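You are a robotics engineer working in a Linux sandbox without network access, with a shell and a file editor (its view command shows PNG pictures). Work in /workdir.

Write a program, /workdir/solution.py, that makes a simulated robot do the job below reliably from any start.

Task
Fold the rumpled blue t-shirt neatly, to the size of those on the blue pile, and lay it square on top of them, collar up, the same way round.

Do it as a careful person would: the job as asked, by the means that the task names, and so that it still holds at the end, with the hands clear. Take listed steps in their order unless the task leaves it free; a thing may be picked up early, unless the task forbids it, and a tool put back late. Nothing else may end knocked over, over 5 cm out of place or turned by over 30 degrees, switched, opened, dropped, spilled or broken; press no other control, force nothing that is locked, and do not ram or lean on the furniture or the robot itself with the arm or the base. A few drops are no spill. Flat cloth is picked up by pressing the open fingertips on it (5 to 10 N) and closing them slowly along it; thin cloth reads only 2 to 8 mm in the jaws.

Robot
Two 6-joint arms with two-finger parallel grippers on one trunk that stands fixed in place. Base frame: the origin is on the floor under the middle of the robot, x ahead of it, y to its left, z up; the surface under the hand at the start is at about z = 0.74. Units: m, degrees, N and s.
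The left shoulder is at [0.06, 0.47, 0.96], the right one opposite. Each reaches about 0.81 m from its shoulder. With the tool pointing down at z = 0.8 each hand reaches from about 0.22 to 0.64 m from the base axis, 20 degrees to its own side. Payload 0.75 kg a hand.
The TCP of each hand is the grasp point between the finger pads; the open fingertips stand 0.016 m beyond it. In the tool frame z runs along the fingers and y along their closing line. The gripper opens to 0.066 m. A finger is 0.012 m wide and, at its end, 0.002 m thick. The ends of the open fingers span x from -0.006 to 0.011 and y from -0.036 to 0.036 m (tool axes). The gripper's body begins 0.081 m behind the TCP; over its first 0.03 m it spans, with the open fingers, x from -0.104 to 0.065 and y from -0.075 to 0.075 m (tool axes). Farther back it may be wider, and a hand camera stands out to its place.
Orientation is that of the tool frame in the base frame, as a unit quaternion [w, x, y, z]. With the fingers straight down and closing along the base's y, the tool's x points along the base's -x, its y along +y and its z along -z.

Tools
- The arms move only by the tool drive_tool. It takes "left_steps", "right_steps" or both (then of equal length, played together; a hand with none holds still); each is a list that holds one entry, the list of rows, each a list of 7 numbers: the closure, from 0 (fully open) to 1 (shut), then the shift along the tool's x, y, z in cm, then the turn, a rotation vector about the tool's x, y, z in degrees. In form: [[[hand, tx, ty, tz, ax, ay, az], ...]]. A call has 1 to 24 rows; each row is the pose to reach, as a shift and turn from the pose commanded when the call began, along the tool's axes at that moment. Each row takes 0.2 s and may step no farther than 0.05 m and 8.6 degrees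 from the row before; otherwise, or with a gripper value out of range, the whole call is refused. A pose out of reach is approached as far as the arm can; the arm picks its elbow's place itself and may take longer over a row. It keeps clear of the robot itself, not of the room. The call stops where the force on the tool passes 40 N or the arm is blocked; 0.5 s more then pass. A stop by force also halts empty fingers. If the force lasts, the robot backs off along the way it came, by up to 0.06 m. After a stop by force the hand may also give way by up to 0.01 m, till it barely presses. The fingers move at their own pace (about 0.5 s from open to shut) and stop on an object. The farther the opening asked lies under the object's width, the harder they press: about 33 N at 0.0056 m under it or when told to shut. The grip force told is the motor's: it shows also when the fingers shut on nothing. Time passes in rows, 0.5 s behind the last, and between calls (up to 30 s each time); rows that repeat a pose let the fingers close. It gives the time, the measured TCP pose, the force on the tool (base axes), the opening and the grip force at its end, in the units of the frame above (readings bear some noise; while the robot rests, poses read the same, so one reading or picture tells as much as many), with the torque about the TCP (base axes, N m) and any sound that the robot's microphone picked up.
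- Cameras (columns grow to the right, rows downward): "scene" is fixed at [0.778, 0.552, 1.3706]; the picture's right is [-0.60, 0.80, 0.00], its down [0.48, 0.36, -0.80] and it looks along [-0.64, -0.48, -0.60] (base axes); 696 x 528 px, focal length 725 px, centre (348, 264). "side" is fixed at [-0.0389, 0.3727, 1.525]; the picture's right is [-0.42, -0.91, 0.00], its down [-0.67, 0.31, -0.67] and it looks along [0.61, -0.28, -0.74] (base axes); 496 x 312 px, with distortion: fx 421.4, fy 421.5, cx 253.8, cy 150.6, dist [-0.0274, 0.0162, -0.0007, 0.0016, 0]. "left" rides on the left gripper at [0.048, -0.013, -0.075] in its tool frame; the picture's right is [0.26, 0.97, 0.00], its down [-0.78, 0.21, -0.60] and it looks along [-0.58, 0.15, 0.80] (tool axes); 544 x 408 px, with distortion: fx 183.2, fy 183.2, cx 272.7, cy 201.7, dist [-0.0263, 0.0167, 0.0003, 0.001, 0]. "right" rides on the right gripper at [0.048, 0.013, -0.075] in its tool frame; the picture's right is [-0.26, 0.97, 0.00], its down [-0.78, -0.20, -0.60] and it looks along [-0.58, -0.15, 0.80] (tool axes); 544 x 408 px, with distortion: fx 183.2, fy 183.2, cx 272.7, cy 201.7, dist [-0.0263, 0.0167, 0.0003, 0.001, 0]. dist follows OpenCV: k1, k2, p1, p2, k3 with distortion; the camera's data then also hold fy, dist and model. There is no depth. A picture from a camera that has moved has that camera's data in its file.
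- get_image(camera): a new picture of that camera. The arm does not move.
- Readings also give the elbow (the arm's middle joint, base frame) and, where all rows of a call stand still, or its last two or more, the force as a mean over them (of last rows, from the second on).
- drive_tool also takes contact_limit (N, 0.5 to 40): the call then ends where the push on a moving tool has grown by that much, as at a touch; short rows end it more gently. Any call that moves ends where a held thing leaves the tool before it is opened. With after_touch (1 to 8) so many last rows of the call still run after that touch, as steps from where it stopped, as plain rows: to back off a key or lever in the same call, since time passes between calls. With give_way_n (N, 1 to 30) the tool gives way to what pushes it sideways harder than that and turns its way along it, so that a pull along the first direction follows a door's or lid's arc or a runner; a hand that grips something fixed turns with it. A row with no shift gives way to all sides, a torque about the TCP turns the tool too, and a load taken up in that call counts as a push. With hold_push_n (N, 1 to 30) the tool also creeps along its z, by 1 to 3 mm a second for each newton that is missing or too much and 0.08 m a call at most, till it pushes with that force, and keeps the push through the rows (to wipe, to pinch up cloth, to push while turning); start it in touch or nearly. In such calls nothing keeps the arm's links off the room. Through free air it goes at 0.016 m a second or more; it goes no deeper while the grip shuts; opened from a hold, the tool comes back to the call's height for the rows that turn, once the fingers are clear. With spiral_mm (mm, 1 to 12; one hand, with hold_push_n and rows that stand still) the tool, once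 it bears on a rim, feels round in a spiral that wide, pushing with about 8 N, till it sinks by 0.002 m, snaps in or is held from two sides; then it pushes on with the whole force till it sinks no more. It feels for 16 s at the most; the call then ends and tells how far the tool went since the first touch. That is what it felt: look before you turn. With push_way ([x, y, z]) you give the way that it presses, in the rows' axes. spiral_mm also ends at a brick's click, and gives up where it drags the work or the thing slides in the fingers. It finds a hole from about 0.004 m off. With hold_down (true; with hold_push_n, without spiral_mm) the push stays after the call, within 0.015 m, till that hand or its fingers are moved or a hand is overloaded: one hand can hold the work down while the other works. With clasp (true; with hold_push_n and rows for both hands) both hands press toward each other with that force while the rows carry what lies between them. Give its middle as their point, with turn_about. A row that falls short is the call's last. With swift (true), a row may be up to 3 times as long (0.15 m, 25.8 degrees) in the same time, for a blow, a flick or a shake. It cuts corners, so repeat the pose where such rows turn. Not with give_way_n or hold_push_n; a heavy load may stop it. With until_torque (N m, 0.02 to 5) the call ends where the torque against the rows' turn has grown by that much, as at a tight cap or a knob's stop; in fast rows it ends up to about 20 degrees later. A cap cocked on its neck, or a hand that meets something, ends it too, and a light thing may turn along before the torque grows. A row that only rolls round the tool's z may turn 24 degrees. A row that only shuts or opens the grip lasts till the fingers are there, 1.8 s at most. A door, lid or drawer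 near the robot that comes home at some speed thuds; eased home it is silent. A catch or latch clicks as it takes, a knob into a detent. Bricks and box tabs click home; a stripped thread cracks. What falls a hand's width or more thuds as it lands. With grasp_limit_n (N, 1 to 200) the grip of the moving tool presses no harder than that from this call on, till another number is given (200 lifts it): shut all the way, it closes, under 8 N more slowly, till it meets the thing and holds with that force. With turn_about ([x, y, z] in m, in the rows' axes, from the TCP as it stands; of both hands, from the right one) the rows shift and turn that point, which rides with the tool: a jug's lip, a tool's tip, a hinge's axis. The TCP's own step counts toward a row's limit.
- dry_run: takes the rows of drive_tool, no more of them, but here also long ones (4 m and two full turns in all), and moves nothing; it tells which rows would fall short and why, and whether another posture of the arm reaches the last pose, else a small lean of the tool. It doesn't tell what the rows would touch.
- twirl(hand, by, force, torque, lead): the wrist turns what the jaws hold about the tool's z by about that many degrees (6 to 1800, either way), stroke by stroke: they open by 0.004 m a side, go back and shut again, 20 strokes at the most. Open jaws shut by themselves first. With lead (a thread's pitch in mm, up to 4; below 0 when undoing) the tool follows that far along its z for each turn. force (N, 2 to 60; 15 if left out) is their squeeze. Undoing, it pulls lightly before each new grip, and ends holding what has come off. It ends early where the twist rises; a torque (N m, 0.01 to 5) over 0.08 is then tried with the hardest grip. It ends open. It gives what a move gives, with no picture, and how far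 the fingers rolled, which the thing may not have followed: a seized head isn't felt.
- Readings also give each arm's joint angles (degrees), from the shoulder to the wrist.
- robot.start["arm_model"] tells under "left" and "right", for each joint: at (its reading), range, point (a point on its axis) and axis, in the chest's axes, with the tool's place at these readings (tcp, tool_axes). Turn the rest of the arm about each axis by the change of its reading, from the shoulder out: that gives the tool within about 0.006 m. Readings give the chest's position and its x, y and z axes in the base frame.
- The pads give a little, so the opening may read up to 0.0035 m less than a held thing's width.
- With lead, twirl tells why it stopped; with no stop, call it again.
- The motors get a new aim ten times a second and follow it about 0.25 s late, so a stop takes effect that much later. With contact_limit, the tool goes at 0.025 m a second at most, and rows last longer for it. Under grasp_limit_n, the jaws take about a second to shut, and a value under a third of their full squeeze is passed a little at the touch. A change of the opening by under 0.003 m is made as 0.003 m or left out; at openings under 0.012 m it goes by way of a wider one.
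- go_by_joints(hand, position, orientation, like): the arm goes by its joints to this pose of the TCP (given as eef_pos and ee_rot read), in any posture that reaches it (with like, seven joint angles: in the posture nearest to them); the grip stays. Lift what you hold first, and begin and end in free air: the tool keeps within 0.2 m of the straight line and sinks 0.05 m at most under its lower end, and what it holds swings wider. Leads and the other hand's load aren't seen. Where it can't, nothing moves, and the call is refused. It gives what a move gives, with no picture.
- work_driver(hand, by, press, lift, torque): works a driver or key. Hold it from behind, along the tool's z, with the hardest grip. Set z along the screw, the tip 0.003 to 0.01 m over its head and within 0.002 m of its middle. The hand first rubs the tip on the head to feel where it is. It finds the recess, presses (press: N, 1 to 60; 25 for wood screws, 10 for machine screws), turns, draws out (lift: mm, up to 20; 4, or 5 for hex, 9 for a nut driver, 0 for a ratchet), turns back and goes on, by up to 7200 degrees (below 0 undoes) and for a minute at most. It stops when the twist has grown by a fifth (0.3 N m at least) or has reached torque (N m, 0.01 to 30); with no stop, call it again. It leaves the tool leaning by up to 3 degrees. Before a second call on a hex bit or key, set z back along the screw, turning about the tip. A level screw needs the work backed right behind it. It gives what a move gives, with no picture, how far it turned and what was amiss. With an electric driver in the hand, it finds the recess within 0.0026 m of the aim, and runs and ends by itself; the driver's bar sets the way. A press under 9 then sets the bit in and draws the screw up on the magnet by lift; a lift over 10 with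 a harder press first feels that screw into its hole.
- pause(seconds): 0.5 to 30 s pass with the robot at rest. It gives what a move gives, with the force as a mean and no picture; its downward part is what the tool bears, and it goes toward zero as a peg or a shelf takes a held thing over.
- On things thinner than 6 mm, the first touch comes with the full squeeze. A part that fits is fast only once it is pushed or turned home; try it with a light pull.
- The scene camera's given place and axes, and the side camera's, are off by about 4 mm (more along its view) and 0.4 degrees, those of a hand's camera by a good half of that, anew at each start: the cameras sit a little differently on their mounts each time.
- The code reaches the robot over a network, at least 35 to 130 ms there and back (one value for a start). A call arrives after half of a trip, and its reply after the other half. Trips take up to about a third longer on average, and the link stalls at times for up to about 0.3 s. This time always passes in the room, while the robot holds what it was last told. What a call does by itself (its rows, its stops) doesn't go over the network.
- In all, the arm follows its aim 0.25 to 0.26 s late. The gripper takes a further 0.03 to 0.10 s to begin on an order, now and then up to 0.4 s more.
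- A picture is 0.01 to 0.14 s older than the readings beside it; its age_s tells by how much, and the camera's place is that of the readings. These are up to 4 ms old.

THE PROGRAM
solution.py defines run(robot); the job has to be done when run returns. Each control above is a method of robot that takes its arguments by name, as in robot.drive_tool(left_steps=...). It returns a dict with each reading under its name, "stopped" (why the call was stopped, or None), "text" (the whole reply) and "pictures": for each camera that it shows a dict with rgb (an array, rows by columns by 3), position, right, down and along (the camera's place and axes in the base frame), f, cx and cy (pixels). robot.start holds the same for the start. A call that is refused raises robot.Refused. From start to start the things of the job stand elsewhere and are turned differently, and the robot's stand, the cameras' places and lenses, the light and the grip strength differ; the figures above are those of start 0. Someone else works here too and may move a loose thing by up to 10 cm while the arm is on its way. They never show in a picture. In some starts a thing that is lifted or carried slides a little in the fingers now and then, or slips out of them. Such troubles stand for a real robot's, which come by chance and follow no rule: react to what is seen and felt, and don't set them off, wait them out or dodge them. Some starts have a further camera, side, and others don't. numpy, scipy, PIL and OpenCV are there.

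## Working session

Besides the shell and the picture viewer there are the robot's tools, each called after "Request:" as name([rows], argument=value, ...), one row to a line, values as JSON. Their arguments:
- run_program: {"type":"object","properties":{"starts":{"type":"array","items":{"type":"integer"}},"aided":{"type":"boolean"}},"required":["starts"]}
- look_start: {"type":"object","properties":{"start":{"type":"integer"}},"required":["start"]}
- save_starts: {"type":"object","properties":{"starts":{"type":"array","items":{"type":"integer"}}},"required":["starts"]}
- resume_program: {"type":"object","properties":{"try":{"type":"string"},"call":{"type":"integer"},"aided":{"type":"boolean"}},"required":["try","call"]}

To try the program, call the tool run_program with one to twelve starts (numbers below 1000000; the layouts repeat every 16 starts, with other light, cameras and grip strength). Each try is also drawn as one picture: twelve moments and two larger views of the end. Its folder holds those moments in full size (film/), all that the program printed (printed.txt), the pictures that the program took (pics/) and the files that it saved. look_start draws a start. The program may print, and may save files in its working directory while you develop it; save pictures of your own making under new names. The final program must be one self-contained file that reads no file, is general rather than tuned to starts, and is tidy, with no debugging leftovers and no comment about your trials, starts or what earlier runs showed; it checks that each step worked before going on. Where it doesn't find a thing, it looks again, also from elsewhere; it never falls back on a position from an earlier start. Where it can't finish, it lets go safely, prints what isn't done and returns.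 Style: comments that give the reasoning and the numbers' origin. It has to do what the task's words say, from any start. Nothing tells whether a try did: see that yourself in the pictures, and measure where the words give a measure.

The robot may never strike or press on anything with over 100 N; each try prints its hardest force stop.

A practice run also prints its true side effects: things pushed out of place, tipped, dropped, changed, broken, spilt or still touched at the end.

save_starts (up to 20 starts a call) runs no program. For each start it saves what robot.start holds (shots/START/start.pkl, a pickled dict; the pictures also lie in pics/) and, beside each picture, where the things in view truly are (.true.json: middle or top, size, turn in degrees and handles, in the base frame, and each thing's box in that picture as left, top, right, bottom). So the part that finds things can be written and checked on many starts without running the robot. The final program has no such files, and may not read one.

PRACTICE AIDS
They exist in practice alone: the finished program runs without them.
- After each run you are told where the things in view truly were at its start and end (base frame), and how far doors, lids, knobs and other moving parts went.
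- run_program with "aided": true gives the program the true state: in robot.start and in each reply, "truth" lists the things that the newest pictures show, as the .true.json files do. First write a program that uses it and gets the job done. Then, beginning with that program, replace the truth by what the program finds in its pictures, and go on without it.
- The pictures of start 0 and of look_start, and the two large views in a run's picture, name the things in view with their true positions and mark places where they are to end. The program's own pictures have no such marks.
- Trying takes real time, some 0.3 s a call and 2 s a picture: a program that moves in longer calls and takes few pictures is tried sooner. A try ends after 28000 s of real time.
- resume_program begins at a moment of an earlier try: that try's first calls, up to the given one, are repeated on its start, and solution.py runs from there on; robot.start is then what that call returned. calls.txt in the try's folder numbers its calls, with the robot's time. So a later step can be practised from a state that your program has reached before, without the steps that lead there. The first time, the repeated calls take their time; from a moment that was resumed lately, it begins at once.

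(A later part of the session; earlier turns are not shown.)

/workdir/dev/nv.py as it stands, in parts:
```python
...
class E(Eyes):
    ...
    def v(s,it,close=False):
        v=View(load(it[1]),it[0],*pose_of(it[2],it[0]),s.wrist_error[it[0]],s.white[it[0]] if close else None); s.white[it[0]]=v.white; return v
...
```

```bash
cd /workdir; cat src/e_job.py
```

```text
# --------------------------------------------------------------------------------------------- the shirt

def rumpled_marks(cells):
    """The heading across the rumpled shirt, its far hem corner, and a spot on the sleeve at its other end."""
    along = np.linalg.eigh(np.cov(cells.T))[1][:, 1]
    frame = Frame([0, 0], heading(along * np.sign(along[1])) - 90)
    far, left = frame.own(cells).T
    # Its far side is nearly straight, and gives the heading better than its bulk does.
    steps = np.arange(left.min() + 0.05, left.max() - 0.05, 0.005)
    slope = theilslopes([far[np.abs(left - step) < 0.003].max() for step in steps], steps)[0]
    yaw = frame.angle - np.degrees(np.arctan(slope)) - 2.2
    shoulder, cuff = extreme(cells, yaw - 123), extreme(cells, yaw - 43)
    return yaw, extreme(cells, yaw + 32), shoulder + 0.25 * (cuff - shoulder)


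class Pack:
    """The shirt where it lies folded in half, front up, with the fold toward the robot."""

    def __init__(self, plan, mask):
        cells, printed = GRID[mask], GRID[mask & (plan.print > 0)]
        lower_edge = np.array([(0.08, 1), (0, 1), (0, -1), (0.08, -1)]) * [1, SHIRT_WIDTH / 2]
        foot, score = locate(plan.cloth, lower_edge, Frame([cells[:, 0].min(), cells[:, 1].mean()], 0), 0.08, 16, depth=0.03)
        self.found = score > 0.6 and len(printed) > 0
        self.frame = Frame(foot.at(2 * PILE_HALF[0], 0), foot.angle)
        front, fit = locate(plan.print, PRINT, self.frame, 0.1, 12, depth=0.008)
        self.collar_shows = fit > 0.5 and read(plan.cloth, front.at(*(neckline(-0.14, 0.14) - [0.015, 0]).T)).mean() > 0.7
        if self.collar_shows:       # the front lies flat, so its print gives the shirt's true middle line
            self.frame = front
        self.cells = self.frame.own(cells)
        say('pack foot', foot.origin, foot.angle, score, 'front', front.origin, front.angle, fit, self.collar_shows, [round(self.length(u), 3) for u in (0.21, 0.137, 0, -0.137, -0.21)], 'print', len(printed) and self.frame.own(printed.mean(0)))  #D

    def length(self, left):
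        """From the collar to the fold, so far to the left of the middle."""
        return -self.cells[np.abs(self.cells[:, 1] - left) < 0.008, 0].min(initial=0)

    def ready(self):
        """Square within 2.5 degrees, and as long as the pile."""
        return (self.collar_shows and abs(self.length(FOOT_GRIP) - self.length(-FOOT_GRIP)) < 0.018
                and self.length(0) < 2 * PILE_HALF[0] + 0.02)


class Job:
    def __init__(self, robot):
        self.arms = Arms(robot)
        self.eyes = Eyes(self.arms)
        self.pile = Pile(self.arms, self.eyes)
        self.foot_hangs = 0
        self.laid = False

    @property
    def edge(self):
        return self.eyes.table[0, -1]

    def pinch(self, plan, grips, flat=SIDE, rows=2, least=0.001):
        """Pinches the cloth with each hand: {hand: (spot, axes, gap)}. It must then read `least` in the jaws.

        From close above, the hand's camera shows where the cloth lies against the fingers, whatever the arm's error.
        That steers the hands that are to grip by a `flat` edge; raised edges show shifted, and serve only as a check.
        """
        arms, spots = self.arms, {hand: grip[0] for hand, grip in grips.items()}

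        def over(height):
            return {hand: [Way(raised(spots[hand], TABLE_Z + height), axes, gap)] for hand, (_, axes, gap) in grips.items()}

        for attempt in range(3):
            arms.move(over(0.09), lean=False)
            arms.move(over(0.035), 0.025, lean=False)
            for hand in grips if attempt == 0 else ():
                shift, agreement = drift(plan, self.eyes.close_up(hand), spots[hand])
                say('pinch', hand, spots[hand], 'shift', shift, 'agree', agreement)  #D
                if agreement < 0.5:
                    raise Setback('the shirt does not lie where it was seen')
                spots[hand] = spots[hand] + shift * (hand in flat)
            for height in (0.02, 0.005):
                arms.move(over(height), 0.02, offset=True, lean=False)
            dbg_pic(*grips)  #D
            arms.close_on_table(grips, rows)
            arms.holding |= {hand for hand in grips if not arms.empty(hand) and (arms.width(hand) >= least or attempt == 2)}
            grips = {hand: grip for hand, grip in grips.items() if hand not in arms.holding}
            if not grips:
                return
            arms.release({hand: [0, 0] for hand in grips})
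        raise Setback('the fingers do not get hold of the cloth')

    def spread_out(self, plan, mask):
        """Lifts the shirt by its far side and draws it out over the table. The right hand keeps the sleeve."""
        arms = self.arms
        yaw, corner, sleeve = rumpled_marks(GRID[mask])
        say('marks', yaw, corner, sleeve, np.linalg.norm(corner - sleeve))  #D
        corner = corner - spin([0.002, 0.006], yaw)
        self.pinch(plan, {'left': (corner, pinching('left', corner, yaw), 0.05),
                          'right': (sleeve, pinching('right', sleeve, yaw - 10), 0.05)}, flat=['left'])
        arms.move({hand: [Way(arms.tip(hand) + [0, 0, 0.1])] for hand in SIDE})
        # It hangs just in front of the table, as there is no height to clear it; 0.555 m apart, the grips are taut.
        front, ahead = self.edge - 0.03, tool(0)
        arms.move({'left': [Way([0.38, 0.53, 1.05], ahead), Way([0.33, 0.53, 1.34], ahead), Way([front, 0.555, 1.34], ahead)],
                   'right': [Way([0.38, 0, 1.07], ahead), Way([0.33, 0, 1.37], ahead), Way([front, 0, 1.37], ahead)]})
        # The right hand runs out of reach at x = 0.68, so it stays up and draws the collar to 0.31 m from the edge.
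        height, hem = 0.917 + (self.edge - 0.125) / 0.79, min(self.edge + 0.54, 0.775)
        paths = {'left': [[front, 0.555, 1.09], [self.edge + 0.18, 0.555, 0.93], [hem - 0.07, 0.555, 0.85]],
                 'right': [[front, 0, 1.12], [self.edge + 0.2, 0, height - 0.02], [0.667, 0, height]]}
        arms.move({hand: [Way(tip, ahead) for tip in path] for hand, path in paths.items()})
        arms.move({'left': [Way([hem, 0.555, TABLE_Z + 0.035], ahead)], 'right': [Way([0.677, 0, 0.95], ahead)]}, 0.03)
        arms.release({'left': [-0.01, 0.02]})

    def take_near_shoulder(self):
        """Pinches the free shoulder with the left hand. Gives that grip's distance from the shirt's middle."""
        plan = self.eyes.plan(self.eyes.survey({'left': [([0.40, 0.33, 1.13], tool(-15)), ([0.36, 0.16, 1.08], tool(-30, 5))]}),
                              CLOTH_Z)
        dbg_pic('scene')  #D
        plan.cloth[self.pile.covers(GRID)] = 0
        frame, score = locate(plan.cloth, neckline(-0.26, 0.07), Frame([self.edge + 0.31, -0.03], -90), 0.15, 45)
        say('neckline', frame.origin, frame.angle, score)  #D
        if score < 0.6:
            raise Setback('the collar has not come to lie open')
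        for out in np.arange(0.235, 0.15, -0.005):
            spot = frame.at(np.interp(out, *NECKLINE.T[::-1]) - 0.01, -out)
            if spot[0] > max(NEAREST_X, self.edge + 0.018):
                break
        self.pinch(plan, {'left': (spot, pinching('left', spot, frame.angle + 105), 0.045)})
        return out

    def fold_in_half(self, out):
        """Hangs the shirt by its shoulders, lays its lower half down toward the robot and its upper half on that."""
        arms = self.arms
        upper = 0.275                   # from the grips to the fold: the pile's length less the shoulders' slope
        upper += (VARIANT % 2) * 0.01  #D
        fold = max(NEAREST_X + 0.015, self.edge + 0.035)
        hem = fold + 0.565 - upper      # the grips hang 0.60 m over the hem, which is dragged by 0.035 m
        # The right hand holds its sleeve 0.29 m from the middle, where the shirt is shorter. It goes as far left as it can.
        longer = {'left': 0.02 + 0.4 * (0.235 - out), 'right': -0.03}
        y = {'right': SHOULDER['right'][1] + np.sqrt(0.68 ** 2 - (hem - 0.07) ** 2)}
        y['left'] = y['right'] + 0.29 + out
        say('half: fold', fold, 'hem', hem, 'upper', upper, 'y', y, 'out', out)  #D

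        def path(*points):
            """Waypoints from (x, height over the table), each hand's farther from the table along the cloth."""
            return {hand: [Way([x + longer[hand] * max(x - fold, 0) * slant / np.hypot(max(x - fold, 0) * slant, z), y[hand],
                                TABLE_Z + z + longer[hand] * z / np.hypot(max(x - fold, 0) * slant, z)], tool(-90))
                           for x, z, slant in points] for hand in SIDE}

        arms.move({'left': [Way(arms.tip('left') + [0, 0, 0.08])]})
        top = path((0.50, 0.64, 0))
        arms.move({'left': [Way([0.28, 0.13, 1.10], tool(-30)), Way([0.36, y['left'] - 0.08, 1.33], tool(-65))] + top['left'],
                   'right': [Way([0.60, -0.03, 1.15], tool(-30)), Way([0.54, y['right'], 1.31], tool(-65))] + top['right']})
        arms.move(path((hem - 0.01, 0.64, 0)), 0.015)
        dbg_pic('scene')  #D
        arms.move(path((hem - 0.045, 0.57, 0)), 0.03)
        arms.follow(path((hem - 0.16, 0.46, 0), (fold - 0.035, upper + 0.02, 0)), 0.03)
        dbg_pic('scene')  #D
        arms.follow(path((fold - 0.035, upper - 0.005, 0), (fold + 0.1, upper - 0.08, 1), (fold + upper - 0.06, 0.09, 1),
                         (fold + upper, 0.025, 1)), 0.03)
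        arms.release({hand: [0.02, 0] for hand in SIDE})

    def hang_by_foot(self, plan, pack):
        """Hangs the pack by its fold and lays it down, collar first. The new fold runs through the two grips."""
        arms = self.arms
        lengths = {hand: pack.length(side * FOOT_GRIP) for hand, side in SIDE.items()}
        wanted = min(2 * PILE_HALF[0] + 0.005, *lengths.values()) if pack.collar_shows else np.inf
        inside = {hand: 0.008 + np.clip(length - wanted, 0, 0.05) for hand, length in lengths.items()}
        spots = {hand: pack.frame.at(inside[hand] - lengths[hand], side * FOOT_GRIP) for hand, side in SIDE.items()}
        say('foot', inside, spots)  #D
        self.pinch(plan, {hand: (spots[hand], pinching(hand, spots[hand], pack.frame.angle - 90 * side), 0.045)
                          for hand, side in SIDE.items()})
        self.foot_hangs += 1
        middle, half = (arms.tip('left') + arms.tip('right')) / 2, np.linalg.norm(arms.tip('left') - arms.tip('right')) / 2 + 0.003
        foot = max(NEAREST_X, self.edge + 0.012)
        end = foot + 0.02 + np.mean(list(inside.values()))
        # The pack lands as far to the left as lets the right hand reach its next grip, 0.69 m from its shoulder.
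        axis = SHOULDER['right'][1] + np.sqrt(0.69 ** 2 - (foot + 0.21) ** 2) + PILE_HALF[1]

        def path(*points):
            return {hand: [Way([x, y + side * half, TABLE_Z + z], tool(-90 * side)) for x, y, z in points] for hand, side in SIDE.items()}

        arms.move({hand: [Way(arms.tip(hand) + [0, 0, 0.06])] for hand in SIDE}, 0.035)
        arms.move(path((middle[0] + 0.12, middle[1], 0.27), (end + 0.28, axis, 0.44), (end + 0.345, axis, 0.43)), 0.035)
        dbg_pic('scene')  #D
        arms.move(path((end + 0.345, axis, 0.37)), 0.02)
        arms.follow(path((end + 0.29, axis, 0.325), (end + 0.15, axis, 0.185), (end + 0.015, axis, 0.05), (end, axis, 0.02)))
        arms.release({hand: [0, 0] for hand in SIDE})

    def lay_on_pile(self, plan, pack):
        """Hangs the pack by the line of its right-hand fold and lays it on the pile: left side first, then back over that."""
        arms, pile, half = self.arms, self.pile.frame, PILE_HALF[1]
        length, angle = pack.length(-half), pack.frame.angle
        # The right hand takes both layers, 0.04 m inside the hidden hem; the fold takes up 0.012 m of the length.
        spot = pack.frame.at(SHIRT_LENGTH - 0.052 - 2 * length, -half)
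        self.pinch(plan, {'right': (spot, pinching('right', spot, angle + 28), FULL_GAP)}, flat=[], rows=8, least=0.005)
        self.pinch(plan, {'left': (pack.frame.at(0.008 - length, -half), tool(angle - 90, 12), 0.045)})
        middle, span = (arms.tip('left') + arms.tip('right')) / 2, np.linalg.norm(arms.tip('left') - arms.tip('right')) + 0.002
        up = {'left': 0.013 - length / 2, 'right': 0.013 - length / 2 + span}
        yaw = {'left': -90, 'right': 0}
        pleat = {'left': 0.005, 'right': 0.028}     # the cloth that each pinch has gathered
        say('span', span, 'length', length)  #D

        def aloft(*points):
            return {hand: [Way(raised(Frame([x, y], turned).at(-side * span / 2, 0), z - pleat[hand]), tool(turned + yaw[hand]))
                           for x, y, z, turned in points] for hand, side in SIDE.items()}

        def above(*points):
            """Waypoints from (left of the pile's middle, height over its top, lean of the right hand)."""
            ways = {hand: [] for hand in SIDE}
            for (left, z, lean), hand in product(points, SIDE):
                cloth = np.array([max(half - left, 0) * (z < 0.3), -z])
                shift, drop = pleat[hand] * cloth / np.linalg.norm(cloth)
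                ways[hand].append(Way(raised(pile.at(up[hand], left + shift), PILE_TOP + z + drop),
                                      tool(pile.angle + yaw[hand], lean * (hand == 'right'), pile.angle + 90)))
            return ways

        arms.move({hand: [Way(arms.tip(hand) + [0, 0, 0.05])] for hand in SIDE}, 0.03)
        arms.move(aloft((middle[0], middle[1] + 0.01, 1.03, angle), (middle[0], middle[1] + 0.03, 1.15, angle - 10),
                        (0.42, -0.03, 1.32, -30)), 0.03)
        arms.move(above((-0.10, 0.545, 0)), 0.02)
        arms.robot.pause(seconds=1.0)
        dbg_pic('scene', 'side')  #D
        arms.move(above((-0.09, 0.51, 0)), 0.025)
        arms.follow(above((0, 0.42, 0), (0.08, 0.34, 0), (0.154, 0.26, 0)))
        dbg_pic('scene', 'side', 'left', 'right')  #D
        arms.follow(above((0.11, 0.19, 0), (0.02, 0.10, 10), (-0.07, 0.05, 20), (-0.128, 0.025, 30)))
        dbg_pic('side', 'left', 'right')  #D
        arms.release({hand: -0.02 * unit(pile.angle + 90) for hand in SIDE})
        say('laid on', pile.origin, pile.angle)  #D
        self.laid, self.pile.rim_z = True, PILE_TOP
        arms.move({'left': [Way([0.38, 0.05, 1.02], tool(-40, 10), 0), Way(*Eyes.POSTS['left'][0])]})

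    def check_stack(self):
        """Looks straight down on the pile and tells what is amiss with the shirt on it."""
        pile = self.pile.frame
        views = self.eyes.survey({'right': [(raised(pile.origin - [0.07, 0], 1.17), tool(0))]})
        plan = self.eyes.plan(views, PILE_TOP + 0.016)
        frame, score = locate(plan.print, PRINT, Frame(pile.at(PILE_HALF[0], 0), pile.angle), 0.1, 20, depth=0.008)
        say('stack', pile.own(frame.at(*PRINT[:3].mean(0))), frame.angle - pile.angle, score)  #D

    def next_step(self):
        views = self.eyes.survey()
        self.pile.find(views)
        plan = self.eyes.plan(views, CLOTH_Z)
        masks = patches((plan.cloth > 0) & ~self.pile.covers(GRID))
        if not masks:
            raise Setback('the shirt is not to be seen')
        pack = Pack(plan, masks[0])
        turned = Frame([0.364 + 0.4 * self.edge, -0.31], -68)
        if not pack.found:
            self.spreads = getattr(self, 'spreads', 0) + 1  #D
            if self.spreads > 1: raise SystemExit  #D
            self.pile.go_home()
            self.spread_out(plan, masks[0])
            self.fold_in_half(self.take_near_shoulder())
        elif not self.pile.is_at(turned, slack=2):
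            self.pile.slide_to(turned, GRID[masks[0]][:, 1].min())
        elif not pack.ready() and self.foot_hangs < 2:
            self.hang_by_foot(plan, pack)
        else:
            self.lay_on_pile(plan, pack)

    def let_go(self):
        """Lays down what a hand still holds, drawing it out along the table, and opens both hands."""
        arms = self.arms
        held, arms.holding = arms.holding, set()
        high = [hand for hand in held if arms.tip(hand)[2] > TABLE_Z + 0.05]
        if high:
            arms.move({hand: [Way([0.45, 0.2 + 0.25 * SIDE[hand], arms.aim[hand][0][2]], tool(0)),
                              Way([0.45, 0.2 + 0.25 * SIDE[hand], TABLE_Z + 0.05], tool(0))] for hand in high})
        arms.release({hand: [0, 0] for hand in SIDE if hand in held or arms.tip(hand)[2] < TABLE_Z + 0.1})


def run(robot):
    robot = Logged(robot)  #D
    job = Job(robot)
    Logged.job = job  #D
    for _ in range(7):
        try:
            job.next_step()
        except Setback as trouble:
            print('Setback:', trouble)
            say('SETBACK', trouble)  #D
            with suppress(Setback):
                job.let_go()
        except SystemExit: break  #D
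        if job.laid:
            job.check_stack()
            dbg_pic('scene', 'side')  #D
            break
    for _ in range(2):
        try:
            job.pile.go_home()
        except Setback as trouble:
            print('Setback:', trouble)
            say('SETBACK', trouble)  #D
    if job.laid:
        job.check_stack()
```

```bash
cd /workdir; cat src/c_see.py src/d_pile.py
```

```text
# ------------------------------------------------------------------------------------------------ seeing

class View:
    """A hand camera's picture, sorted into cloth, print and what the fingers hide.

    The hand truly points some degrees from where it is read. `error` is that turn about the TCP; it stays
    nearly the same in the axes of the wrist (the tool without its roll), so one look helps the next.
    """

    def __init__(self, picture, hand, tip, axes, wrist_error, white=None):
        self.hand = hand
        self.place = np.array(picture['position'], float)
        self.axes = np.array([picture['right'], picture['down'], picture['along']], float).T
        self.lens = np.array([[picture['f'], 0, picture['cx']],
                              [0, picture.get('fy', picture['f']), picture['cy']], [0, 0, 1]], float)
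        self.dist = np.array(picture.get('dist', [0] * 5), float)
        self.pivot = tip - TIP * axes[:, 2]
        forward = np.cross([*unit(bearing(hand, tip - HAND * axes[:, 2]) + 90), 0], axes[:, 2])
        forward /= np.linalg.norm(forward)
        self.wrist = np.array([forward, np.cross(axes[:, 2], forward), axes[:, 2]]).T
        self.error = self.wrist @ wrist_error
        self.rgb = cv2.GaussianBlur(picture['rgb'].astype(np.float32), (0, 0), 0.8) + 1
        self.white = self.table_colour() if white is None else white
        self.sort_pixels()

    def pose(self, error=None):
        fix = turn(self.error if error is None else error)
        return self.pivot + fix @ (self.place - self.pivot), fix @ self.axes

    def rays(self, pixels):
        flat = cv2.undistortPoints(np.array(pixels, np.float64).reshape(-1, 1, 2), self.lens, self.dist)[:, 0]
        return raised(flat, 1.0)

    def on_table(self, rays):
        place, axes = self.pose()
        way = rays @ axes.T
        return place[:2] + way[:, :2] * ((TABLE_Z - place[2]) / np.minimum(way[:, 2], -1e-3))[:, None]

    def project(self, points):
        """Pixels by OpenCV's lens model; points far outside the field of view land off the picture."""
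        place, axes = self.pose()
        local = (points - place) @ axes
        x, y = (local[..., i] / np.maximum(local[..., 2], 1e-6) for i in (0, 1))
        r2 = np.minimum(x * x + y * y, 5)
        k1, k2, p1, p2, k3 = self.dist
        k = 1 + r2 * (k1 + r2 * (k2 + r2 * k3))
        u = (x * k + 2 * p1 * x * y + p2 * (r2 + 2 * x * x)) * self.lens[0, 0] + self.lens[0, 2]
        v = (y * k + p1 * (r2 + 2 * y * y) + 2 * p2 * x * y) * self.lens[1, 1] + self.lens[1, 2]
        return np.where((r2 < 5)[..., None], np.stack([u, v], -1), -99).astype(np.float32)

    def sample(self, image, points):
        return cv2.remap(image.astype(np.float32), self.project(points), None, cv2.INTER_LINEAR)

    def table_colour(self):
        """The white table gives the camera's brightness and colour cast."""
        seen = self.sample(self.rgb, raised(GRID[100:375:5, 95:595:5], TABLE_Z)).reshape(-1, 3)
        seen = seen[seen.min(1) > 0.5]
        level = seen.min(1)
        return np.median(seen[level >= 0.85 * np.percentile(level, 95)], 0)

    def sort_pixels(self):
        red, green, blue = np.moveaxis(self.rgb / self.white, -1, 0)
        self.light = (red + green + blue) / 3
        self.blueness = (blue - red) / (blue + red)     # 0 on the table, about 0.3 on the shirts
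        self.print = (self.blueness < -0.15) & (green > 0.6)
        # The black fingers rise from the picture's lower edge to a wedge about its middle.
        dark = ndimage.binary_opening((blue < 0.42) & ((self.blueness < 0.22) | (blue < 0.2)), np.ones((5, 5)))
        v, u = np.indices(red.shape)
        side, down = np.abs(u - self.lens[0, 2]) / self.lens[0, 0], (v - self.lens[1, 2]) / self.lens[1, 1]
        dark &= down > np.maximum(-0.32 + 0.2 * side, 2.0 * (side - 0.95))
        self.hidden = ndimage.binary_dilation(np.maximum.accumulate(dark, 0), iterations=4)
        self.cloth = ((self.blueness > 0.15) | self.print) & ~self.hidden

    def rim_pixels(self):
        """Sub-pixel points where the plain table top ends, and the directions in which it gets brighter."""
        level = np.log(cv2.GaussianBlur(self.light, (0, 0), 1.0))
        du, dv = (cv2.Sobel(level, cv2.CV_32F, *order) / 8 for order in ((1, 0), (0, 1)))
        slope = np.hypot(du, dv)
        taken = ndimage.binary_dilation(self.cloth, iterations=4) | self.hidden
        plain = (np.abs(self.blueness) < 0.08) & (self.light > 0.6) & ~taken
        bright = slope[plain & (self.light > 0.85)]
        grain = max(0.008, 3.5 * np.median(bright)) if len(bright) else 0.008
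        labels, _ = ndimage.label(ndimage.binary_opening(plain & (slope < grain), np.ones((3, 3))))
        u, v = self.project(raised(GRID[140:350:5, 120:570:5], TABLE_Z)).reshape(-1, 2).astype(int).T
        inside = (u >= 0) & (v >= 0) & (u < level.shape[1]) & (v < level.shape[0])
        votes = np.bincount(labels[v[inside], u[inside]], minlength=1)
        top = np.isin(labels, [label for label in np.nonzero(votes >= 8)[0] if label])
        v, u = np.nonzero((slope > grain) & ~taken & ndimage.binary_dilation(top, iterations=7))
        pixels, here = np.c_[u, v].astype(float), slope[v, u]
        inward = np.c_[du[v, u], dv[v, u]] / here[:, None]

        def at(image, steps):
            return ndimage.map_coordinates(image, (pixels + steps * inward)[:, ::-1].T, order=1)
        ahead, behind = at(slope, 1), at(slope, -1)
        keep = (here > ahead) & (here >= behind) & (np.maximum(at(top * 1.0, 5), at(top * 1.0, 8)) > 0.5)
        peak = 0.5 * (ahead - behind) / np.maximum(2 * here - ahead - behind, 1e-9)
        return (pixels + inward * peak[:, None])[keep], inward[keep]

    def table_edges(self):
        """Rays to each straight edge of the table that shows: {(base axis, outward sign): rays}."""
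        pixels, inward = self.rim_pixels()
        if len(pixels) < 30:
            return {}
        rays = self.rays(pixels)
        spots = self.on_table(rays)
        normals = spin(self.on_table(self.rays(pixels + spin(inward, 90))) - spots, 90)
        normals *= (np.sign(np.sum(normals * (spots - self.on_table(self.rays(pixels + inward))), 1))
                    / (np.linalg.norm(normals, axis=1) + 1e-9))[:, None]
        edges, chance = {}, np.random.default_rng(0)
        for axis, sign, low, high in ((0, -1, 0.1, 0.42), (0, 1, 0.72, 1.3), (1, -1, -0.95, -0.35), (1, 1, 0.45, 1.0)):
            chosen = rays[(sign * normals[:, axis] > 0.9) & (spots[:, axis] > low) & (spots[:, axis] < high)]
            if len(chosen) >= 30:       # the line through two of them that most others lie on
                lines = np.cross(*chosen[chance.integers(len(chosen), size=(2, 300))])
                lines /= np.linalg.norm(lines[:, :2], axis=1)[:, None] + 1e-12
                near = (np.abs(lines @ chosen.T) * self.lens[0, 0] < 0.8) & (np.abs(lines).sum(1) > 0.5)[:, None]
                best = near[np.argmax(near.sum(1))]
                if best.sum() >= 30:
                    edges[axis, sign] = chosen[best]
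        return edges


def calibrate(views, table, doubt):
    """Turns the views, by about `doubt` degrees, so that the table's edges come out square and in one place.

    `table` holds the edges' coordinates; those that it lacks are found along the way.
    """
    edges = [view.table_edges() for view in views]
    pairs = [(index, side) for index, found in enumerate(edges) for side in found]
    new = sorted({side for _, side in pairs} - set(table))
    prior = np.concatenate([view.error for view in views])

    def misfit(values, index, side):
        """Pixels between the edge as seen and as it should show."""
        where = table[side] if side in table else values[len(prior) + new.index(side)]
        place, axes = views[index].pose(values[3 * index:3 * index + 3])
        line = np.cross([where, where, TABLE_Z] - place, np.eye(3)[1 - side[0]]) @ axes
        return edges[index][side][::3] @ line / np.linalg.norm(line[:2]) * views[index].lens[0, 0]

    def misfits(values):
        return np.concatenate([(values[:len(prior)] - prior) / doubt] + [misfit(values, *pair) for pair in pairs])

    first = np.r_[prior, [np.median(np.concatenate([view.on_table(found[side])[:, side[0]]
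                                                    for view, found in zip(views, edges) if side in found]))
                          for side in new]]
    while True:
        values = least_squares(misfits, first, loss='soft_l1').x
        spread = [np.sqrt(np.mean(misfit(values, *pair) ** 2)) for pair in pairs]
        if max(spread, default=0) < 3:
            break
        pairs.pop(int(np.argmax(spread)))       # that line was something else in the room
    for index, view in enumerate(views):
        view.error = values[3 * index:3 * index + 3]
    table.update(zip(new, values[len(prior):]))


class Plan:
    """The table from above, true for things at height z.

    `cloth` and `print` are +1 on these, -1 beside them and 0 where no view shows the table.
    """

    def __init__(self, views, z, table):
        points, total, weight = raised(GRID, z), 0, 1e-9
        for view in views:
            seen = view.sample(np.dstack([view.cloth, view.print, ~view.hidden]), points)
            way = points - view.pose()[0]
            # Steep views count most, as a wrong height or tilt shifts them least.
            share = (way[..., 2] ** 2 / np.sum(way ** 2, -1)) ** 3
            share *= np.minimum(ndimage.distance_transform_edt(seen[..., 2] > 0.99) / 10, 1)
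            total, weight = total + share[..., None] * (2 * seen[..., :2] - 1), weight + share
        # Blue things beyond the table are none of the job; cloth may hang a little over the near edges.
        inside = ((GRID > [table[0, -1] - 0.02, table[1, -1] - 0.03]) & (GRID < [table[0, 1] - 0.03, table[1, 1]])).all(-1)
        self.cloth, self.print = np.where(inside, np.moveaxis(total, -1, 0) / weight, -1)


def read(field, points):
    return ndimage.map_coordinates(field, np.moveaxis((points - GRID_ORIGIN) / CELL, -1, 0), order=1).astype(np.float32)


def window(field, frame, low, high):
    """The field in a frame's own axes, between two corners given in cells."""
    return read(field, frame.at(*CELL * np.mgrid[low[0]:high[0] + 1, low[1]:high[1] + 1]))


def locate(field, line, guess, reach, swing, depth=0.016):
    """Fits an outline, the thing on its left, within `reach` and `swing` of a guess.

    Gives the frame and the score: 1 if the field is +1 for `depth` inside the line and -1 as far outside.
    """
    low, high = np.floor((line.min(0) - depth) / CELL).astype(int), np.ceil((line.max(0) + depth) / CELL).astype(int)
    cells = CELL * np.moveaxis(np.mgrid[low[0]:high[0] + 1, low[1]:high[1] + 1], 0, -1)
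    pattern, nearest = np.zeros(cells.shape[:2], np.float32), np.full(cells.shape[:2], depth)
    for start, end in zip(line, line[1:]):
        along, across = np.moveaxis(Frame(start, heading(end - start)).own(cells), -1, 0)
        beside = (along >= 0) & (along <= np.linalg.norm(end - start)) & (np.abs(across) < nearest)
        pattern[beside], nearest[beside] = np.clip(across[beside] / CELL, -1, 1), np.abs(across[beside])

    def best(frame, margin):
        scores = cv2.matchTemplate(window(field, frame, low - margin, high + margin), pattern, cv2.TM_CCORR)
        cell = np.unravel_index(np.argmax(scores), scores.shape)
        return Frame(frame.at(*CELL * (np.array(cell) - margin)), frame.angle), scores.max() / np.abs(pattern).sum()

    frame, _ = max((best(Frame(guess.origin, guess.angle + angle), round(reach / CELL))
                    for angle in np.linspace(-swing, swing, swing + 1)), key=lambda found: found[1])
    return max((best(Frame(frame.origin, frame.angle + angle), 5) for angle in np.linspace(-2, 2, 9)),
               key=lambda found: found[1])


def drift(plan, close, spot):
    """The shift that takes the plan round a spot to where a close view shows it, and how well they then agree."""
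    radius, margin = np.array([45, 45]), 15     # cells: 9 cm are compared, at shifts of up to 3 cm
    near = np.exp(-np.sum((CELL * np.mgrid[-45:46, -45:46]) ** 2, 0) / (2 * 0.035 ** 2))
    seen = window(close.cloth, Frame(spot, 0), -radius, radius) * near.astype(np.float32)
    expected = window(plan.cloth, Frame(spot, 0), -radius - margin, radius + margin)
    agreement = 1 + (cv2.matchTemplate(expected, seen, cv2.TM_CCORR)
                     - cv2.matchTemplate(np.abs(expected), np.abs(seen), cv2.TM_CCORR)) / (np.abs(seen).sum() + 1e-9)
    shifts = -CELL * np.moveaxis(np.mgrid[-margin:margin + 1, -margin:margin + 1], 0, -1)
    # Along a straight edge all shifts agree alike; a small toll on their length picks the shortest.
    cell = np.unravel_index(np.argmax(agreement - 40 * np.sum(shifts ** 2, -1)), agreement.shape)
    return shifts[cell], agreement[cell]


def patches(mask):
    """The connected parts of a mask that are large enough for a shirt, largest first."""
    labels, _ = ndimage.label(ndimage.binary_fill_holes(ndimage.binary_opening(mask, iterations=2)))
    areas = np.bincount(labels.ravel()) * CELL ** 2
    return [labels == label for label in np.argsort(-areas) if label and areas[label] > 0.02]


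def extreme(points, angle):
    reach = points @ unit(angle)
    return points[reach > reach.max() - 0.002].mean(0)


class Eyes:
    """Takes the hand cameras round the table."""

    # Two places for each hand (tip, axes) whose views together hold the whole table and its four edges.
    POSTS = {'left': [([0.36, 0.33, 1.13], tool(-15)), ([0.45, 0.30, 1.20], tool(-15, 20, 0))],
             'right': [([0.36, -0.14, 1.10], tool(15, 5, 50)), ([0.45, -0.14, 1.18], tool(15, 24, 25))]}

    def __init__(self, arms):
        self.arms = arms
        self.table = {}
        self.wrist_error = {hand: np.zeros(3) for hand in SIDE}
        self.white = {}

    def view(self, hand, white=None):
        picture = self.arms.robot.get_image(camera=hand)['pictures'][hand]
        view = View(picture, hand, *self.arms.pose(hand), self.wrist_error[hand], white)
        self.white[hand] = view.white
        return view

    def close_up(self, hand):
        """A plan from low over the cloth, where too little of the table may show to give its colour."""
        return self.plan([self.view(hand, self.white[hand])], CLOTH_Z)

    def survey(self, posts=None):
        """Views from each post in turn. The fingers are shut, as they then hide least."""
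        posts, arms, views = posts or self.POSTS, self.arms, []
        for stage in zip(*posts.values()):
            arms.move({hand: [arms.clear(hand), Way(tip, axes, 0)] for hand, (tip, axes) in zip(posts, stage)})
            for hand in posts:
                arms.anchor(hand)
            views += [self.view(hand) for hand in posts]
        known = len(self.table) == 4
        calibrate(views, self.table, 0.7 if known else 3.0)
        if len(self.table) < 4:
            raise Setback("the table's edges were not all seen")
        if not known:
            self.wrist_error = {hand: np.mean([view.wrist.T @ view.error for view in views if view.hand == hand], 0)
                                for hand in SIDE}
        return views

    def plan(self, views, z):
        return Plan(views, z, self.table)



# ---------------------------------------------------------------------------------------------- the pile

def neckline(right, left):
    """The outline of collar and shoulders between two distances from the shirt's middle."""
    up, across = np.r_[NECKLINE[:0:-1] * [1, -1], NECKLINE].T
    steps = np.unique(np.clip(across, right, left))
    return np.c_[np.interp(steps, across, up), steps]


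def slid(centre, angle, spot, way, length):
    """Where a push at `spot` along `way` (in the pile's own axes) leaves the pile once its middle has gone `length`.

    A slowly pushed slab turns by the push's moment over the square of its radius of gyration, here 0.121 m.
    """
    turned = np.degrees(length * (spot[..., 0] * way[..., 1] - spot[..., 1] * way[..., 0]) / 0.121 ** 2)
    return centre + spin(way, angle + turned / 2) * (length * np.sinc(turned / 360))[..., None], angle + turned


class Pile:
    """Keeps track of the pile, and slides it with the right hand's shut fingertips."""

    def __init__(self, arms, eyes):
        self.arms, self.eyes = arms, eyes
        self.frame = None       # its middle, and the way to its collar
        self.home = None        # set while it is pushed out of its place
        self.rim_z = 0.768      # seen from aside, its outline lies between its bottom and its top
        top = neckline(-PILE_HALF[1], PILE_HALF[1]) + [PILE_HALF[0], 0]
        self.outline = np.r_[top, PILE_HALF * [[-1, 1], [-1, -1]], top[:1]]

    def find(self, views):
        plan = self.eyes.plan([view for view in views if view.hand == 'right'], self.rim_z)
        frame, score = locate(plan.cloth, self.outline, self.frame, 0.12, 20) if self.frame else (None, 0)
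        if score < 0.6:     # search round each print; on the pile it lies 0.03 m below the middle
            labels, count = ndimage.label(ndimage.binary_dilation(plan.print > 0, iterations=6))
            for label in range(1, count + 1):
                spot = GRID[labels == label].mean(0)
                for angle in (0, 90, 180, -90) if np.sum(labels == label) * CELL ** 2 > 0.005 else ():
                    found, fit = locate(plan.cloth, self.outline, Frame(spot + 0.03 * unit(angle), angle), 0.04, 45)
                    if fit > score and found.own(spot)[0] < 0:
                        frame, score = found, fit
        say('pile', frame and frame.origin, frame and frame.angle, 'score', score)  #D
        if score < 0.6:
            raise Setback('the pile is not to be seen')
        self.frame = frame

    def covers(self, points):
        return (np.abs(self.frame.own(points)) < PILE_HALF + 0.014).all(-1)

    def is_at(self, goal, slack=1):
        return (np.linalg.norm(self.frame.origin - goal.origin) < 0.022 * slack
                and abs(self.frame.angle - goal.angle) < 8 * slack)

    def best_push(self, goal, left_limit):
        """The first of the three pushes that come nearest to the goal, by a beam search; None if no push helps."""
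        half = PILE_HALF + 0.006    # where it is touched
        faces = [((up, -side * half[1]), (0, side)) for side in (1, -1) for up in np.linspace(-0.13, 0.10, 9)]
        faces += [((-end * half[0], left), (end, 0)) for end in (1, -1) for left in np.linspace(-0.09, 0.09, 7)]
        pushes = [(*faces[0], 0)] + [(*face, length) for face in faces for length in np.arange(0.02, 0.15, 0.01)]
        spot, way, length = (np.array(part, float) for part in zip(*pushes))
        corners = self.outline[[0, -4, -3, -2]]
        centres, angles = self.frame.origin[None], np.array([self.frame.angle])
        costs, firsts = np.zeros(1), None
        for _ in range(3):
            total = costs[:, None] + 0.05 * length + 0.007 * (length > 0)
            for share in (0, 0.5, 1):
                centre, angle = slid(centres[:, None], angles[:, None], spot, way, share * length)
                # The fingers stay within reach and off the shirt; the pile stays on the table and off the robot.
                tip = centre + spin(spot - 0.02 * way, angle)
                excess = [np.linalg.norm(tip - SHOULDER['right'][:2], axis=-1) - 0.655, NEAREST_X + 0.01 - tip[..., 0],
                          tip[..., 1] + 0.03 - left_limit]
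                if share:
                    rim = centre[..., None, :] + spin(corners, angle[..., None])
                    excess += [rim[..., 1].max(-1) - max(left_limit, -0.085), NEAREST_X - 0.05 - rim[..., 0].min(-1),
                               self.eyes.table[1, -1] - 0.05 - rim[..., 1].min(-1)]
                total = total + np.maximum(excess, 0).sum(0) * (length > 0)
            miss = np.hypot(np.linalg.norm(centre - goal.origin, axis=-1), 0.12 * np.radians(angle - goal.angle))
            i, j = np.unravel_index(np.argsort(total + miss, axis=None)[:400], total.shape)
            centres, angles, costs = centre[i, j], angle[i, j], total[i, j]
            firsts = j if firsts is None else np.where(firsts[i], firsts[i], j)
        return (spot[firsts[0]], way[firsts[0]], length[firsts[0]]) if firsts[0] else None

    def push(self, spot, way, length):
        arms, start = self.arms, self.frame
        halfway = Frame(*slid(start.origin, start.angle, spot, way, length / 2))
        flip = 180 * round((bearing('right', halfway.at(*spot)) - halfway.angle - heading(way)) / 180)

        def pose(share, back, z):
            frame = Frame(*slid(start.origin, start.angle, spot, way, share * length))
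            tip, toward = raised(frame.at(*spot - back * way), z), frame.angle + heading(way)
            # Leaning, the fingers touch the lowest shirt only; near the platform the hand has no room for that.
            lean = 15 * (np.clip((tip[0] - NEAREST_X) / 0.06, 0, 1) if unit(toward)[0] > 0.3 else 1)
            return Way(tip, tool(toward + flip, lean, toward), 0)

        arms.move({'right': [arms.clear('right'), pose(0, 0.035, TABLE_Z + 0.14)]})
        arms.move({'right': [pose(0, 0.035, TABLE_Z + 0.025)]}, 0.02)
        z = TABLE_Z + 0.01 - np.clip(arms.lag('right')[2], -0.01, 0.015)
        arms.move({'right': [pose(0, 0.035, z)] + [pose(share, 0.008, z) for share in np.linspace(0, 1, 7)]}, 0.015)
        self.frame = Frame(*slid(start.origin, start.angle, spot, way, length))
        arms.move({'right': [pose(1, 0.035, TABLE_Z + 0.02), pose(1, 0.04, TABLE_Z + 0.14)]}, 0.03)

    def slide_to(self, goal, left_limit):
        """Pushes and looks in turn, keeping to the right of y = left_limit."""
        for _ in range(7):
            push = None if self.is_at(goal) else self.best_push(goal, left_limit)
            say('push', push, 'goal', goal.origin, goal.angle, 'limit', left_limit)  #D
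            if not push:
                break
            self.home = self.home or self.frame
            self.push(*push)
            self.find(self.eyes.survey({'right': Eyes.POSTS['right']}))
        if not self.is_at(goal, slack=2):
            raise Setback('the pile has not slid to its place')

    def go_home(self):
        if self.home:
            self.slide_to(self.home, np.inf)
            self.home = None
```

```bash
cd /workdir; cat dev/nv.py dev/stk.py dev/seq.py; cat src/z_debug.py; grep -v -E "^(\[|    )" runs/016_start209/dbg.txt; ls runs/016_start209/pics | tail -30
```

```text
import sys,glob,pickle,os,json,time
exec(open('/workdir/dev/cur.py').read())
sys.path.insert(0,'/workdir/dev')
from geo import load
def say(*a): print('     ',' '.join(str(round(x, 3)) if isinstance(x, float) else str(x) for x in a))
def dirs(run):
    ds=sorted([d for r in run.split(',') for d in glob.glob(f'/workdir/runs/{r}*')],key=lambda d:(d.split('/')[-1][:3],int(''.join(c for c in d.split('start')[-1].split('_')[0] if c.isdigit()))))
    if os.environ.get('S'): ds=[d for d in ds if d.split('start')[-1] in os.environ['S'].split(',')]
    return ds
def nm(d): return d.split('/')[-1].replace('_start',' s')
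def events(d):
    """list of ('look',[(cam,file,reading)]) and ('pic',name of preceding call,(cam,file,reading))"""
    lg=pickle.load(open(d+'/log.pkl','rb')); fs={c:sorted(glob.glob(f'{d}/pics/*_{c}.png'))[1:] for c in('left','right','side','scene')}
    out=[]; prev=None; cur=None; last=None
    for e in lg:
        if e[1].startswith('pic'):
            c=e[1][4:]; f=fs[c].pop(0); it=(c,f,dict(prev,**e[2]),e[0])
            if cur is not None: cur.append(it)
            else: out.append((last,[it]))
        elif e[1].startswith('look'):
            if cur is None or (last=='look' and len([x for x in cur if x[0]==cur[0][0]])>=2 and 0): cur=[]; out.append(('look',cur))
        else: cur=None
        if 'left_eef_pos' in e[2]: prev=e[2]; last=e[1]
    return out
def pose_of(r,h):
    R=Rotation.from_quat(np.roll(r[h+'_ee_rot'],-1)).as_matrix(); return np.array(r[h+'_eef_pos'])+TIP*R[:,2],R
class E(Eyes):
    def __init__(s): Eyes.__init__(s,None)
    def v(s,it,close=False):
        v=View(load(it[1]),it[0],*pose_of(it[2],it[0]),s.wrist_error[it[0]],s.white[it[0]] if close else None); s.white[it[0]]=v.white; return v
    def group(s,g):
        views=[s.v(it) for it in g if it[0] in SIDE]; known=len(s.table)==4
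        calibrate(views,s.table,0.7 if known else 3.0)
        if not known: s.wrist_error={h:np.mean([v.wrist.T@v.error for v in views if v.hand==h],0) for h in SIDE}
        return views
class Canvas:
    def __init__(s,views,z,frame,up,left,res,power=4):
        s.f,s.up,s.left,s.res=frame,up,left,res
        U,W=np.meshgrid(np.arange(up[1],up[0],-res),np.arange(left[1],left[0],-res),indexing='ij'); pts=raised(frame.at(U,W),z); tot=0; wt=1e-9
        for v in views:
            way=pts-v.pose()[0]; w=((v.sample(~v.hidden,pts)>0.99)*(way[...,2]**2/np.sum(way**2,-1))**power)[...,None]; tot=tot+w*v.sample(v.rgb,pts); wt=wt+w
        s.im=np.clip(tot/wt*1.05,0,255).astype(np.uint8).copy()
    def px(s,p):
        o=s.f.own(np.asarray(p,float)[...,:2]); return np.round(np.stack([(s.left[1]-o[...,1])/s.res,(s.up[1]-o[...,0])/s.res],-1)).astype(np.int32)
    def line(s,pts,c=(255,0,0)): cv2.polylines(s.im,[s.px(pts)],False,c,1)
    def dot(s,p,c=(255,0,0),r=2): cv2.circle(s.im,tuple(int(x) for x in s.px(p)),r,c,-1)
    def text(s,t,row=0): cv2.putText(s.im,t,(3,14+15*row),0,0.45,(255,0,0),1)
def sheet(ims,cols):
    ims=list(ims); h=max(i.shape[0] for i in ims); w=max(i.shape[1] for i in ims)
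    ims=[np.pad(i,((0,h-i.shape[0]),(0,w-i.shape[1]),(0,0))) for i in ims]
    while len(ims)%cols: ims.append(np.zeros_like(ims[0]))
    cv2.imwrite(os.environ.get('O','/workdir/dev/v.png'),np.vstack([np.hstack(ims[i:i+cols]) for i in range(0,len(ims),cols)])[:,:,::-1])
BASE=Frame([0,0],0)
exec(open('/workdir/dev/nv.py').read())
import re
# the packs (last look before each pinch) and the stack
ims=[]
for d in dirs(sys.argv[1]):
    t=open(d+'/dbg.txt').read(); m=re.search(r'laid on \[ *(\S+) +(\S+) *\] (\S+)\n\[(\d+)',t)
    if not m: continue
    cx,cy,a,n=map(float,m.groups()); L=[g for k,g in events(d) if k=='look' and g]; e=E(); e.group(L[0]); row=[]
    before=[g for g in L if g[0][3]<n][-1]; after=[g for g in L if g[0][3]>n][0]
    V=e.group(before); cv=Canvas(V,0.745,BASE,(0.23,0.75),(-0.22,0.52),0.0012); cv.text(nm(d)); ims.append(cv.im)
    for p in re.findall(r'pinch \w+ \[ *(\S+) +(\S+) *\]',t)[-2:]: cv.dot(np.array(p,float))
    f=Frame([cx,cy],a); V=e.group([it for it in after if it[0]=='right'][:1]); cv=Canvas(V,float(os.environ.get('Z',0.795)),f,(-0.26,0.26),(-0.22,0.22),0.0012); cv.line(f.at(*Pile(None,None).outline.T)); ims.append(cv.im)
sheet(ims,int(sys.argv[2]))
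import sys,glob,cv2,numpy as np,os
# seq.py run starts width cams from to  (call-number range)
run=sys.argv[1]; w=int(sys.argv[3]); cams=sys.argv[4].split(','); lo,hi=int(sys.argv[5]),int(sys.argv[6]); rows=[]
for s in sys.argv[2].split(','):
    d=glob.glob(f'/workdir/runs/{run}*start{s}')[0]; ims=[]
    for f in sorted(glob.glob(d+'/pics/*.png')):
        n,c=os.path.basename(f)[:-4].split('_')[:2]
        if c in cams and lo<=int(n)<=hi:
            h=w*3//4; a=cv2.imread(f); k=min(w/a.shape[1],h/a.shape[0]); a=cv2.resize(a,None,fx=k,fy=k,interpolation=cv2.INTER_AREA if k<1 else cv2.INTER_CUBIC)
            im=np.zeros((h,w,3),np.uint8); im[:a.shape[0],:a.shape[1]]=a[:h,:w]; cv2.putText(im,f's{s} {n} {c}',(3,16),0,0.5,(0,0,255),1); ims.append(im)
    rows.append(ims)
cols=int(os.environ.get('C',max(map(len,rows))))
out=[]
for r in rows:
    while len(r)%cols or not r: r.append(np.zeros((w*3//4,w,3),np.uint8))
    out+=[np.hstack(r[i:i+cols]) for i in range(0,len(r),cols)]
cv2.imwrite(os.environ.get('O','/workdir/dev/v.png'),np.vstack(out))


import sys as _sys, time as _time, pickle as _pickle
np.set_printoptions(precision=3, suppress=True, linewidth=200, legacy='1.25')
VARIANT = 0


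def say(*a):
    open('dbg.txt', 'a').write(' '.join(str(round(x, 3)) if isinstance(x, float) else str(x) for x in a) + '\n')


def dbg_pic(*cams):
    for c in cams:
        try:
            Logged.me.get_image(camera=c)
        except Logged.me.Refused:
            pass


class Logged:
    job = None

    def __init__(s, robot):
        global VARIANT
        s.r, s.start, s.Refused, s.log, s.t0, s.n = robot, robot.start, robot.Refused, [], _time.time(), 0
        Logged.me = s
        VARIANT = int(robot.start['pictures']['left']['rgb'].astype(int).sum()) // 7 % 12
        say('variant', VARIANT)

    def __getattr__(s, what):
        def call(**k):
            names, f, paths = [], _sys._getframe(1), None
            while f:
                names.append(f.f_code.co_name)
                if f.f_code.co_name == 'drive': paths = f.f_locals['paths']
                f = f.f_back
            name = 'pic ' + k['camera'] if what == 'get_image' else 'look' if 'survey' in names else 'shut' if 'close_on_table' in names else \
                next((n for n in names if n in ('release', 'pinch', 'push', 'let_go', 'spread_out', 'fold_in_half', 'hang_by_foot', 'lay_on_pile')), names[2])
            try:
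                rep = getattr(s.r, what)(**k)
            except s.Refused as e:
                if what != 'get_image': say('REFUSED', name, what, str(e)[:200])
                raise
            s.n += 1
            aims = {h: (paths[h][-1][:2] if paths and h in paths else Logged.job.arms.aim[h]) for h in SIDE}
            s.log.append((s.n, name, {a: v for a, v in rep.items() if a != 'pictures'}, aims))
            _pickle.dump(s.log, open('log.pkl', 'wb'))
            if what != 'get_image':
                o = f"[{s.n} {name} t={rep.get('t')} real={_time.time() - s.t0:.0f}] {what if what != 'drive_tool' else ''} {(rep.get('stopped') or '')[:70]}"
                for h in SIDE:
                    if paths and h not in paths: continue
                    R = Rotation.from_quat(np.roll(rep[h + '_ee_rot'], -1)).as_matrix(); p = np.array(rep[h + '_eef_pos']) + TIP * R[:, 2]
                    o += f"\n    {h[0]} {p.round(3)} off {((p - aims[h][0]) * 1000).round(0)} F{np.round(rep[h + '_contact_force'])} w{rep[h + '_gripper_width']} " + ' '.join(v[:80] for a, v in rep.items() if a.startswith(h + ' hand'))
                    if paths:
                        w = min((float(slack(h, r[0], r[1][None, :, 2])[0]), i) for i, r in enumerate(paths[h]))
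                        if w[0] < 1.5: o += f'\n   !! slack {name} {h} {paths[h][w[1]][0]} {w[0]:.1f}'
                say(o)
            return rep
        return call
variant 6
pile [ 0.512 -0.352] 1.5 score 0.87965286
pack foot [0.394 0.173] -4.0 0.40036008 front [0.656 0.072] -18.0 0.07756102 False [0.361, 0.308, 0.235, 0.361, 0.355] print 0
marks -7.276 [0.625 0.41 ] [ 0.426 -0.089] 0.536
pinch left [0.622 0.404] shift [0.004 0.006] agree 0.9886968
pinch right [ 0.426 -0.089] shift [-0.004 -0.   ] agree 0.98039037
neckline [ 0.619 -0.082] -79.5 0.89921063
   !! slack pinch left [ 0.374 -0.048  0.83 ] -4.3
   !! slack pinch left [ 0.374 -0.048  0.812] -3.2
pinch left [ 0.374 -0.048] shift [ 0.002 -0.004] agree 0.9943954
   !! slack pinch left [ 0.377 -0.056  0.765] -7.2
   !! slack pinch left [ 0.377 -0.056  0.765] -7.2
   !! slack pinch left [ 0.376 -0.052  0.745] -9.1
   !! slack pinch left [ 0.376 -0.052  0.745] -9.1
   !! slack shut left [ 0.372 -0.045  0.756] -1.1
   !! slack shut left [ 0.372 -0.045  0.738] -1.3
half: fold 0.328 hem 0.618 upper 0.275 y {'right': -0.06757011992820067, 'left': 0.4574298800717993} out 0.235
pile [ 0.514 -0.352] 1.5 score 0.8803228
pack foot [0.342 0.223] 0.0 0.9290302 front [0.696 0.217] -2.5 0.51169705 False [0.35, 0.354, 0.358, 0.354, 0.348] print [-0.214  0.005]
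push (array([0.1  , 0.143]), array([ 0., -1.]), 0.049999999999999996) goal [ 0.481 -0.31 ] -68.0 limit -0.13
pile [ 0.5  -0.41] -18.567 score 0.79312754
push (array([-0.13 , -0.143]), array([0., 1.]), 0.049999999999999996) goal [ 0.481 -0.31 ] -68.0 limit -0.13
pile [ 0.525 -0.372] -38.004 score 0.8762447
push (array([ 0.183, -0.09 ]), array([-1.,  0.]), 0.07999999999999999) goal [ 0.481 -0.31 ] -68.0 limit -0.13
pile [ 0.498 -0.321] -56.18 score 0.8372127
push (array([ 0.183, -0.09 ]), array([-1.,  0.]), 0.02) goal [ 0.481 -0.31 ] -68.0 limit -0.13
pile [ 0.496 -0.315] -57.724 score 0.83071303
push (array([0.1  , 0.143]), array([ 0., -1.]), 0.02) goal [ 0.481 -0.31 ] -68.0 limit -0.13
pile [ 0.465 -0.326] -66.051 score 0.8494148
push (array([-0.015, -0.143]), array([0., 1.]), 0.02) goal [ 0.481 -0.31 ] -68.0 limit -0.13
pile [ 0.471 -0.324] -65.725 score 0.8546322
push None goal [ 0.481 -0.31 ] -68.0 limit -0.13
pile [ 0.471 -0.324] -65.725 score 0.8508614
pack foot [0.342 0.223] 0.0 0.93458796 front [0.696 0.217] -2.5 0.52469784 False [0.352, 0.354, 0.356, 0.354, 0.348] print [-0.214  0.005]
foot {'left': 0.008, 'right': 0.008} {'left': array([0.352, 0.433]), 'right': array([0.356, 0.013])}
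pinch left [0.352 0.433] shift [-0.004 -0.002] agree 0.9843569
pinch right [0.356 0.013] shift [ 0.004 -0.   ] agree 0.9919198
pile [ 0.471 -0.324] -65.725 score 0.8248704
pack foot [0.316 0.125] -1.5 0.9644762 front [0.677 0.113] -3.0 0.6912584 True [0.367, 0.365, 0.364, 0.357, 0.355] print [-0.2   -0.001]
pinch right [ 0.576 -0.019] shift [ 0.008 -0.004] agree 0.9938191
pinch left [ 0.322 -0.005] shift [-0. -0.] agree 0.9844882
span 0.258 length 0.357
laid on [ 0.471 -0.324] -65.725
stack [-0.013  0.006] 6.5 0.6707349
push (array([ 0.071, -0.143]), array([0., 1.]), 0.09999999999999999) goal [ 0.514 -0.352] 1.5 limit inf
pile [ 0.529 -0.273] -37.342 score 0.70637786
push (array([-0.13 ,  0.143]), array([ 0., -1.]), 0.07999999999999999) goal [ 0.514 -0.352] 1.5 limit inf
pile [ 0.507 -0.344] 0.0 score 0.5757688
SETBACK the pile is not to be seen
push None goal [ 0.514 -0.352] 1.5 limit inf
stack [-0.009  0.003] 8.5 0.6601428
191_scene.json
191_scene.png
192_side.json
192_side.png
193_left.json
193_left.png
194_right.json
194_right.png
199_side.json
199_side.png
200_left.json
200_left.png
201_right.json
201_right.png
207_right.json
207_right.png
208_scene.json
208_scene.png
209_side.json
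209_side.png
215_right.json
215_right.png
218_right.json
218_right.png
224_right.json
224_right.png
227_right.json
227_right.png
229_right.json
229_right.png
```

```bash
cd /workdir; python dev/stk.py 016 4; python -c "
from PIL import Image; print(Image.open('dev/v.png').size)"
```

```text
(2468, 868)
```

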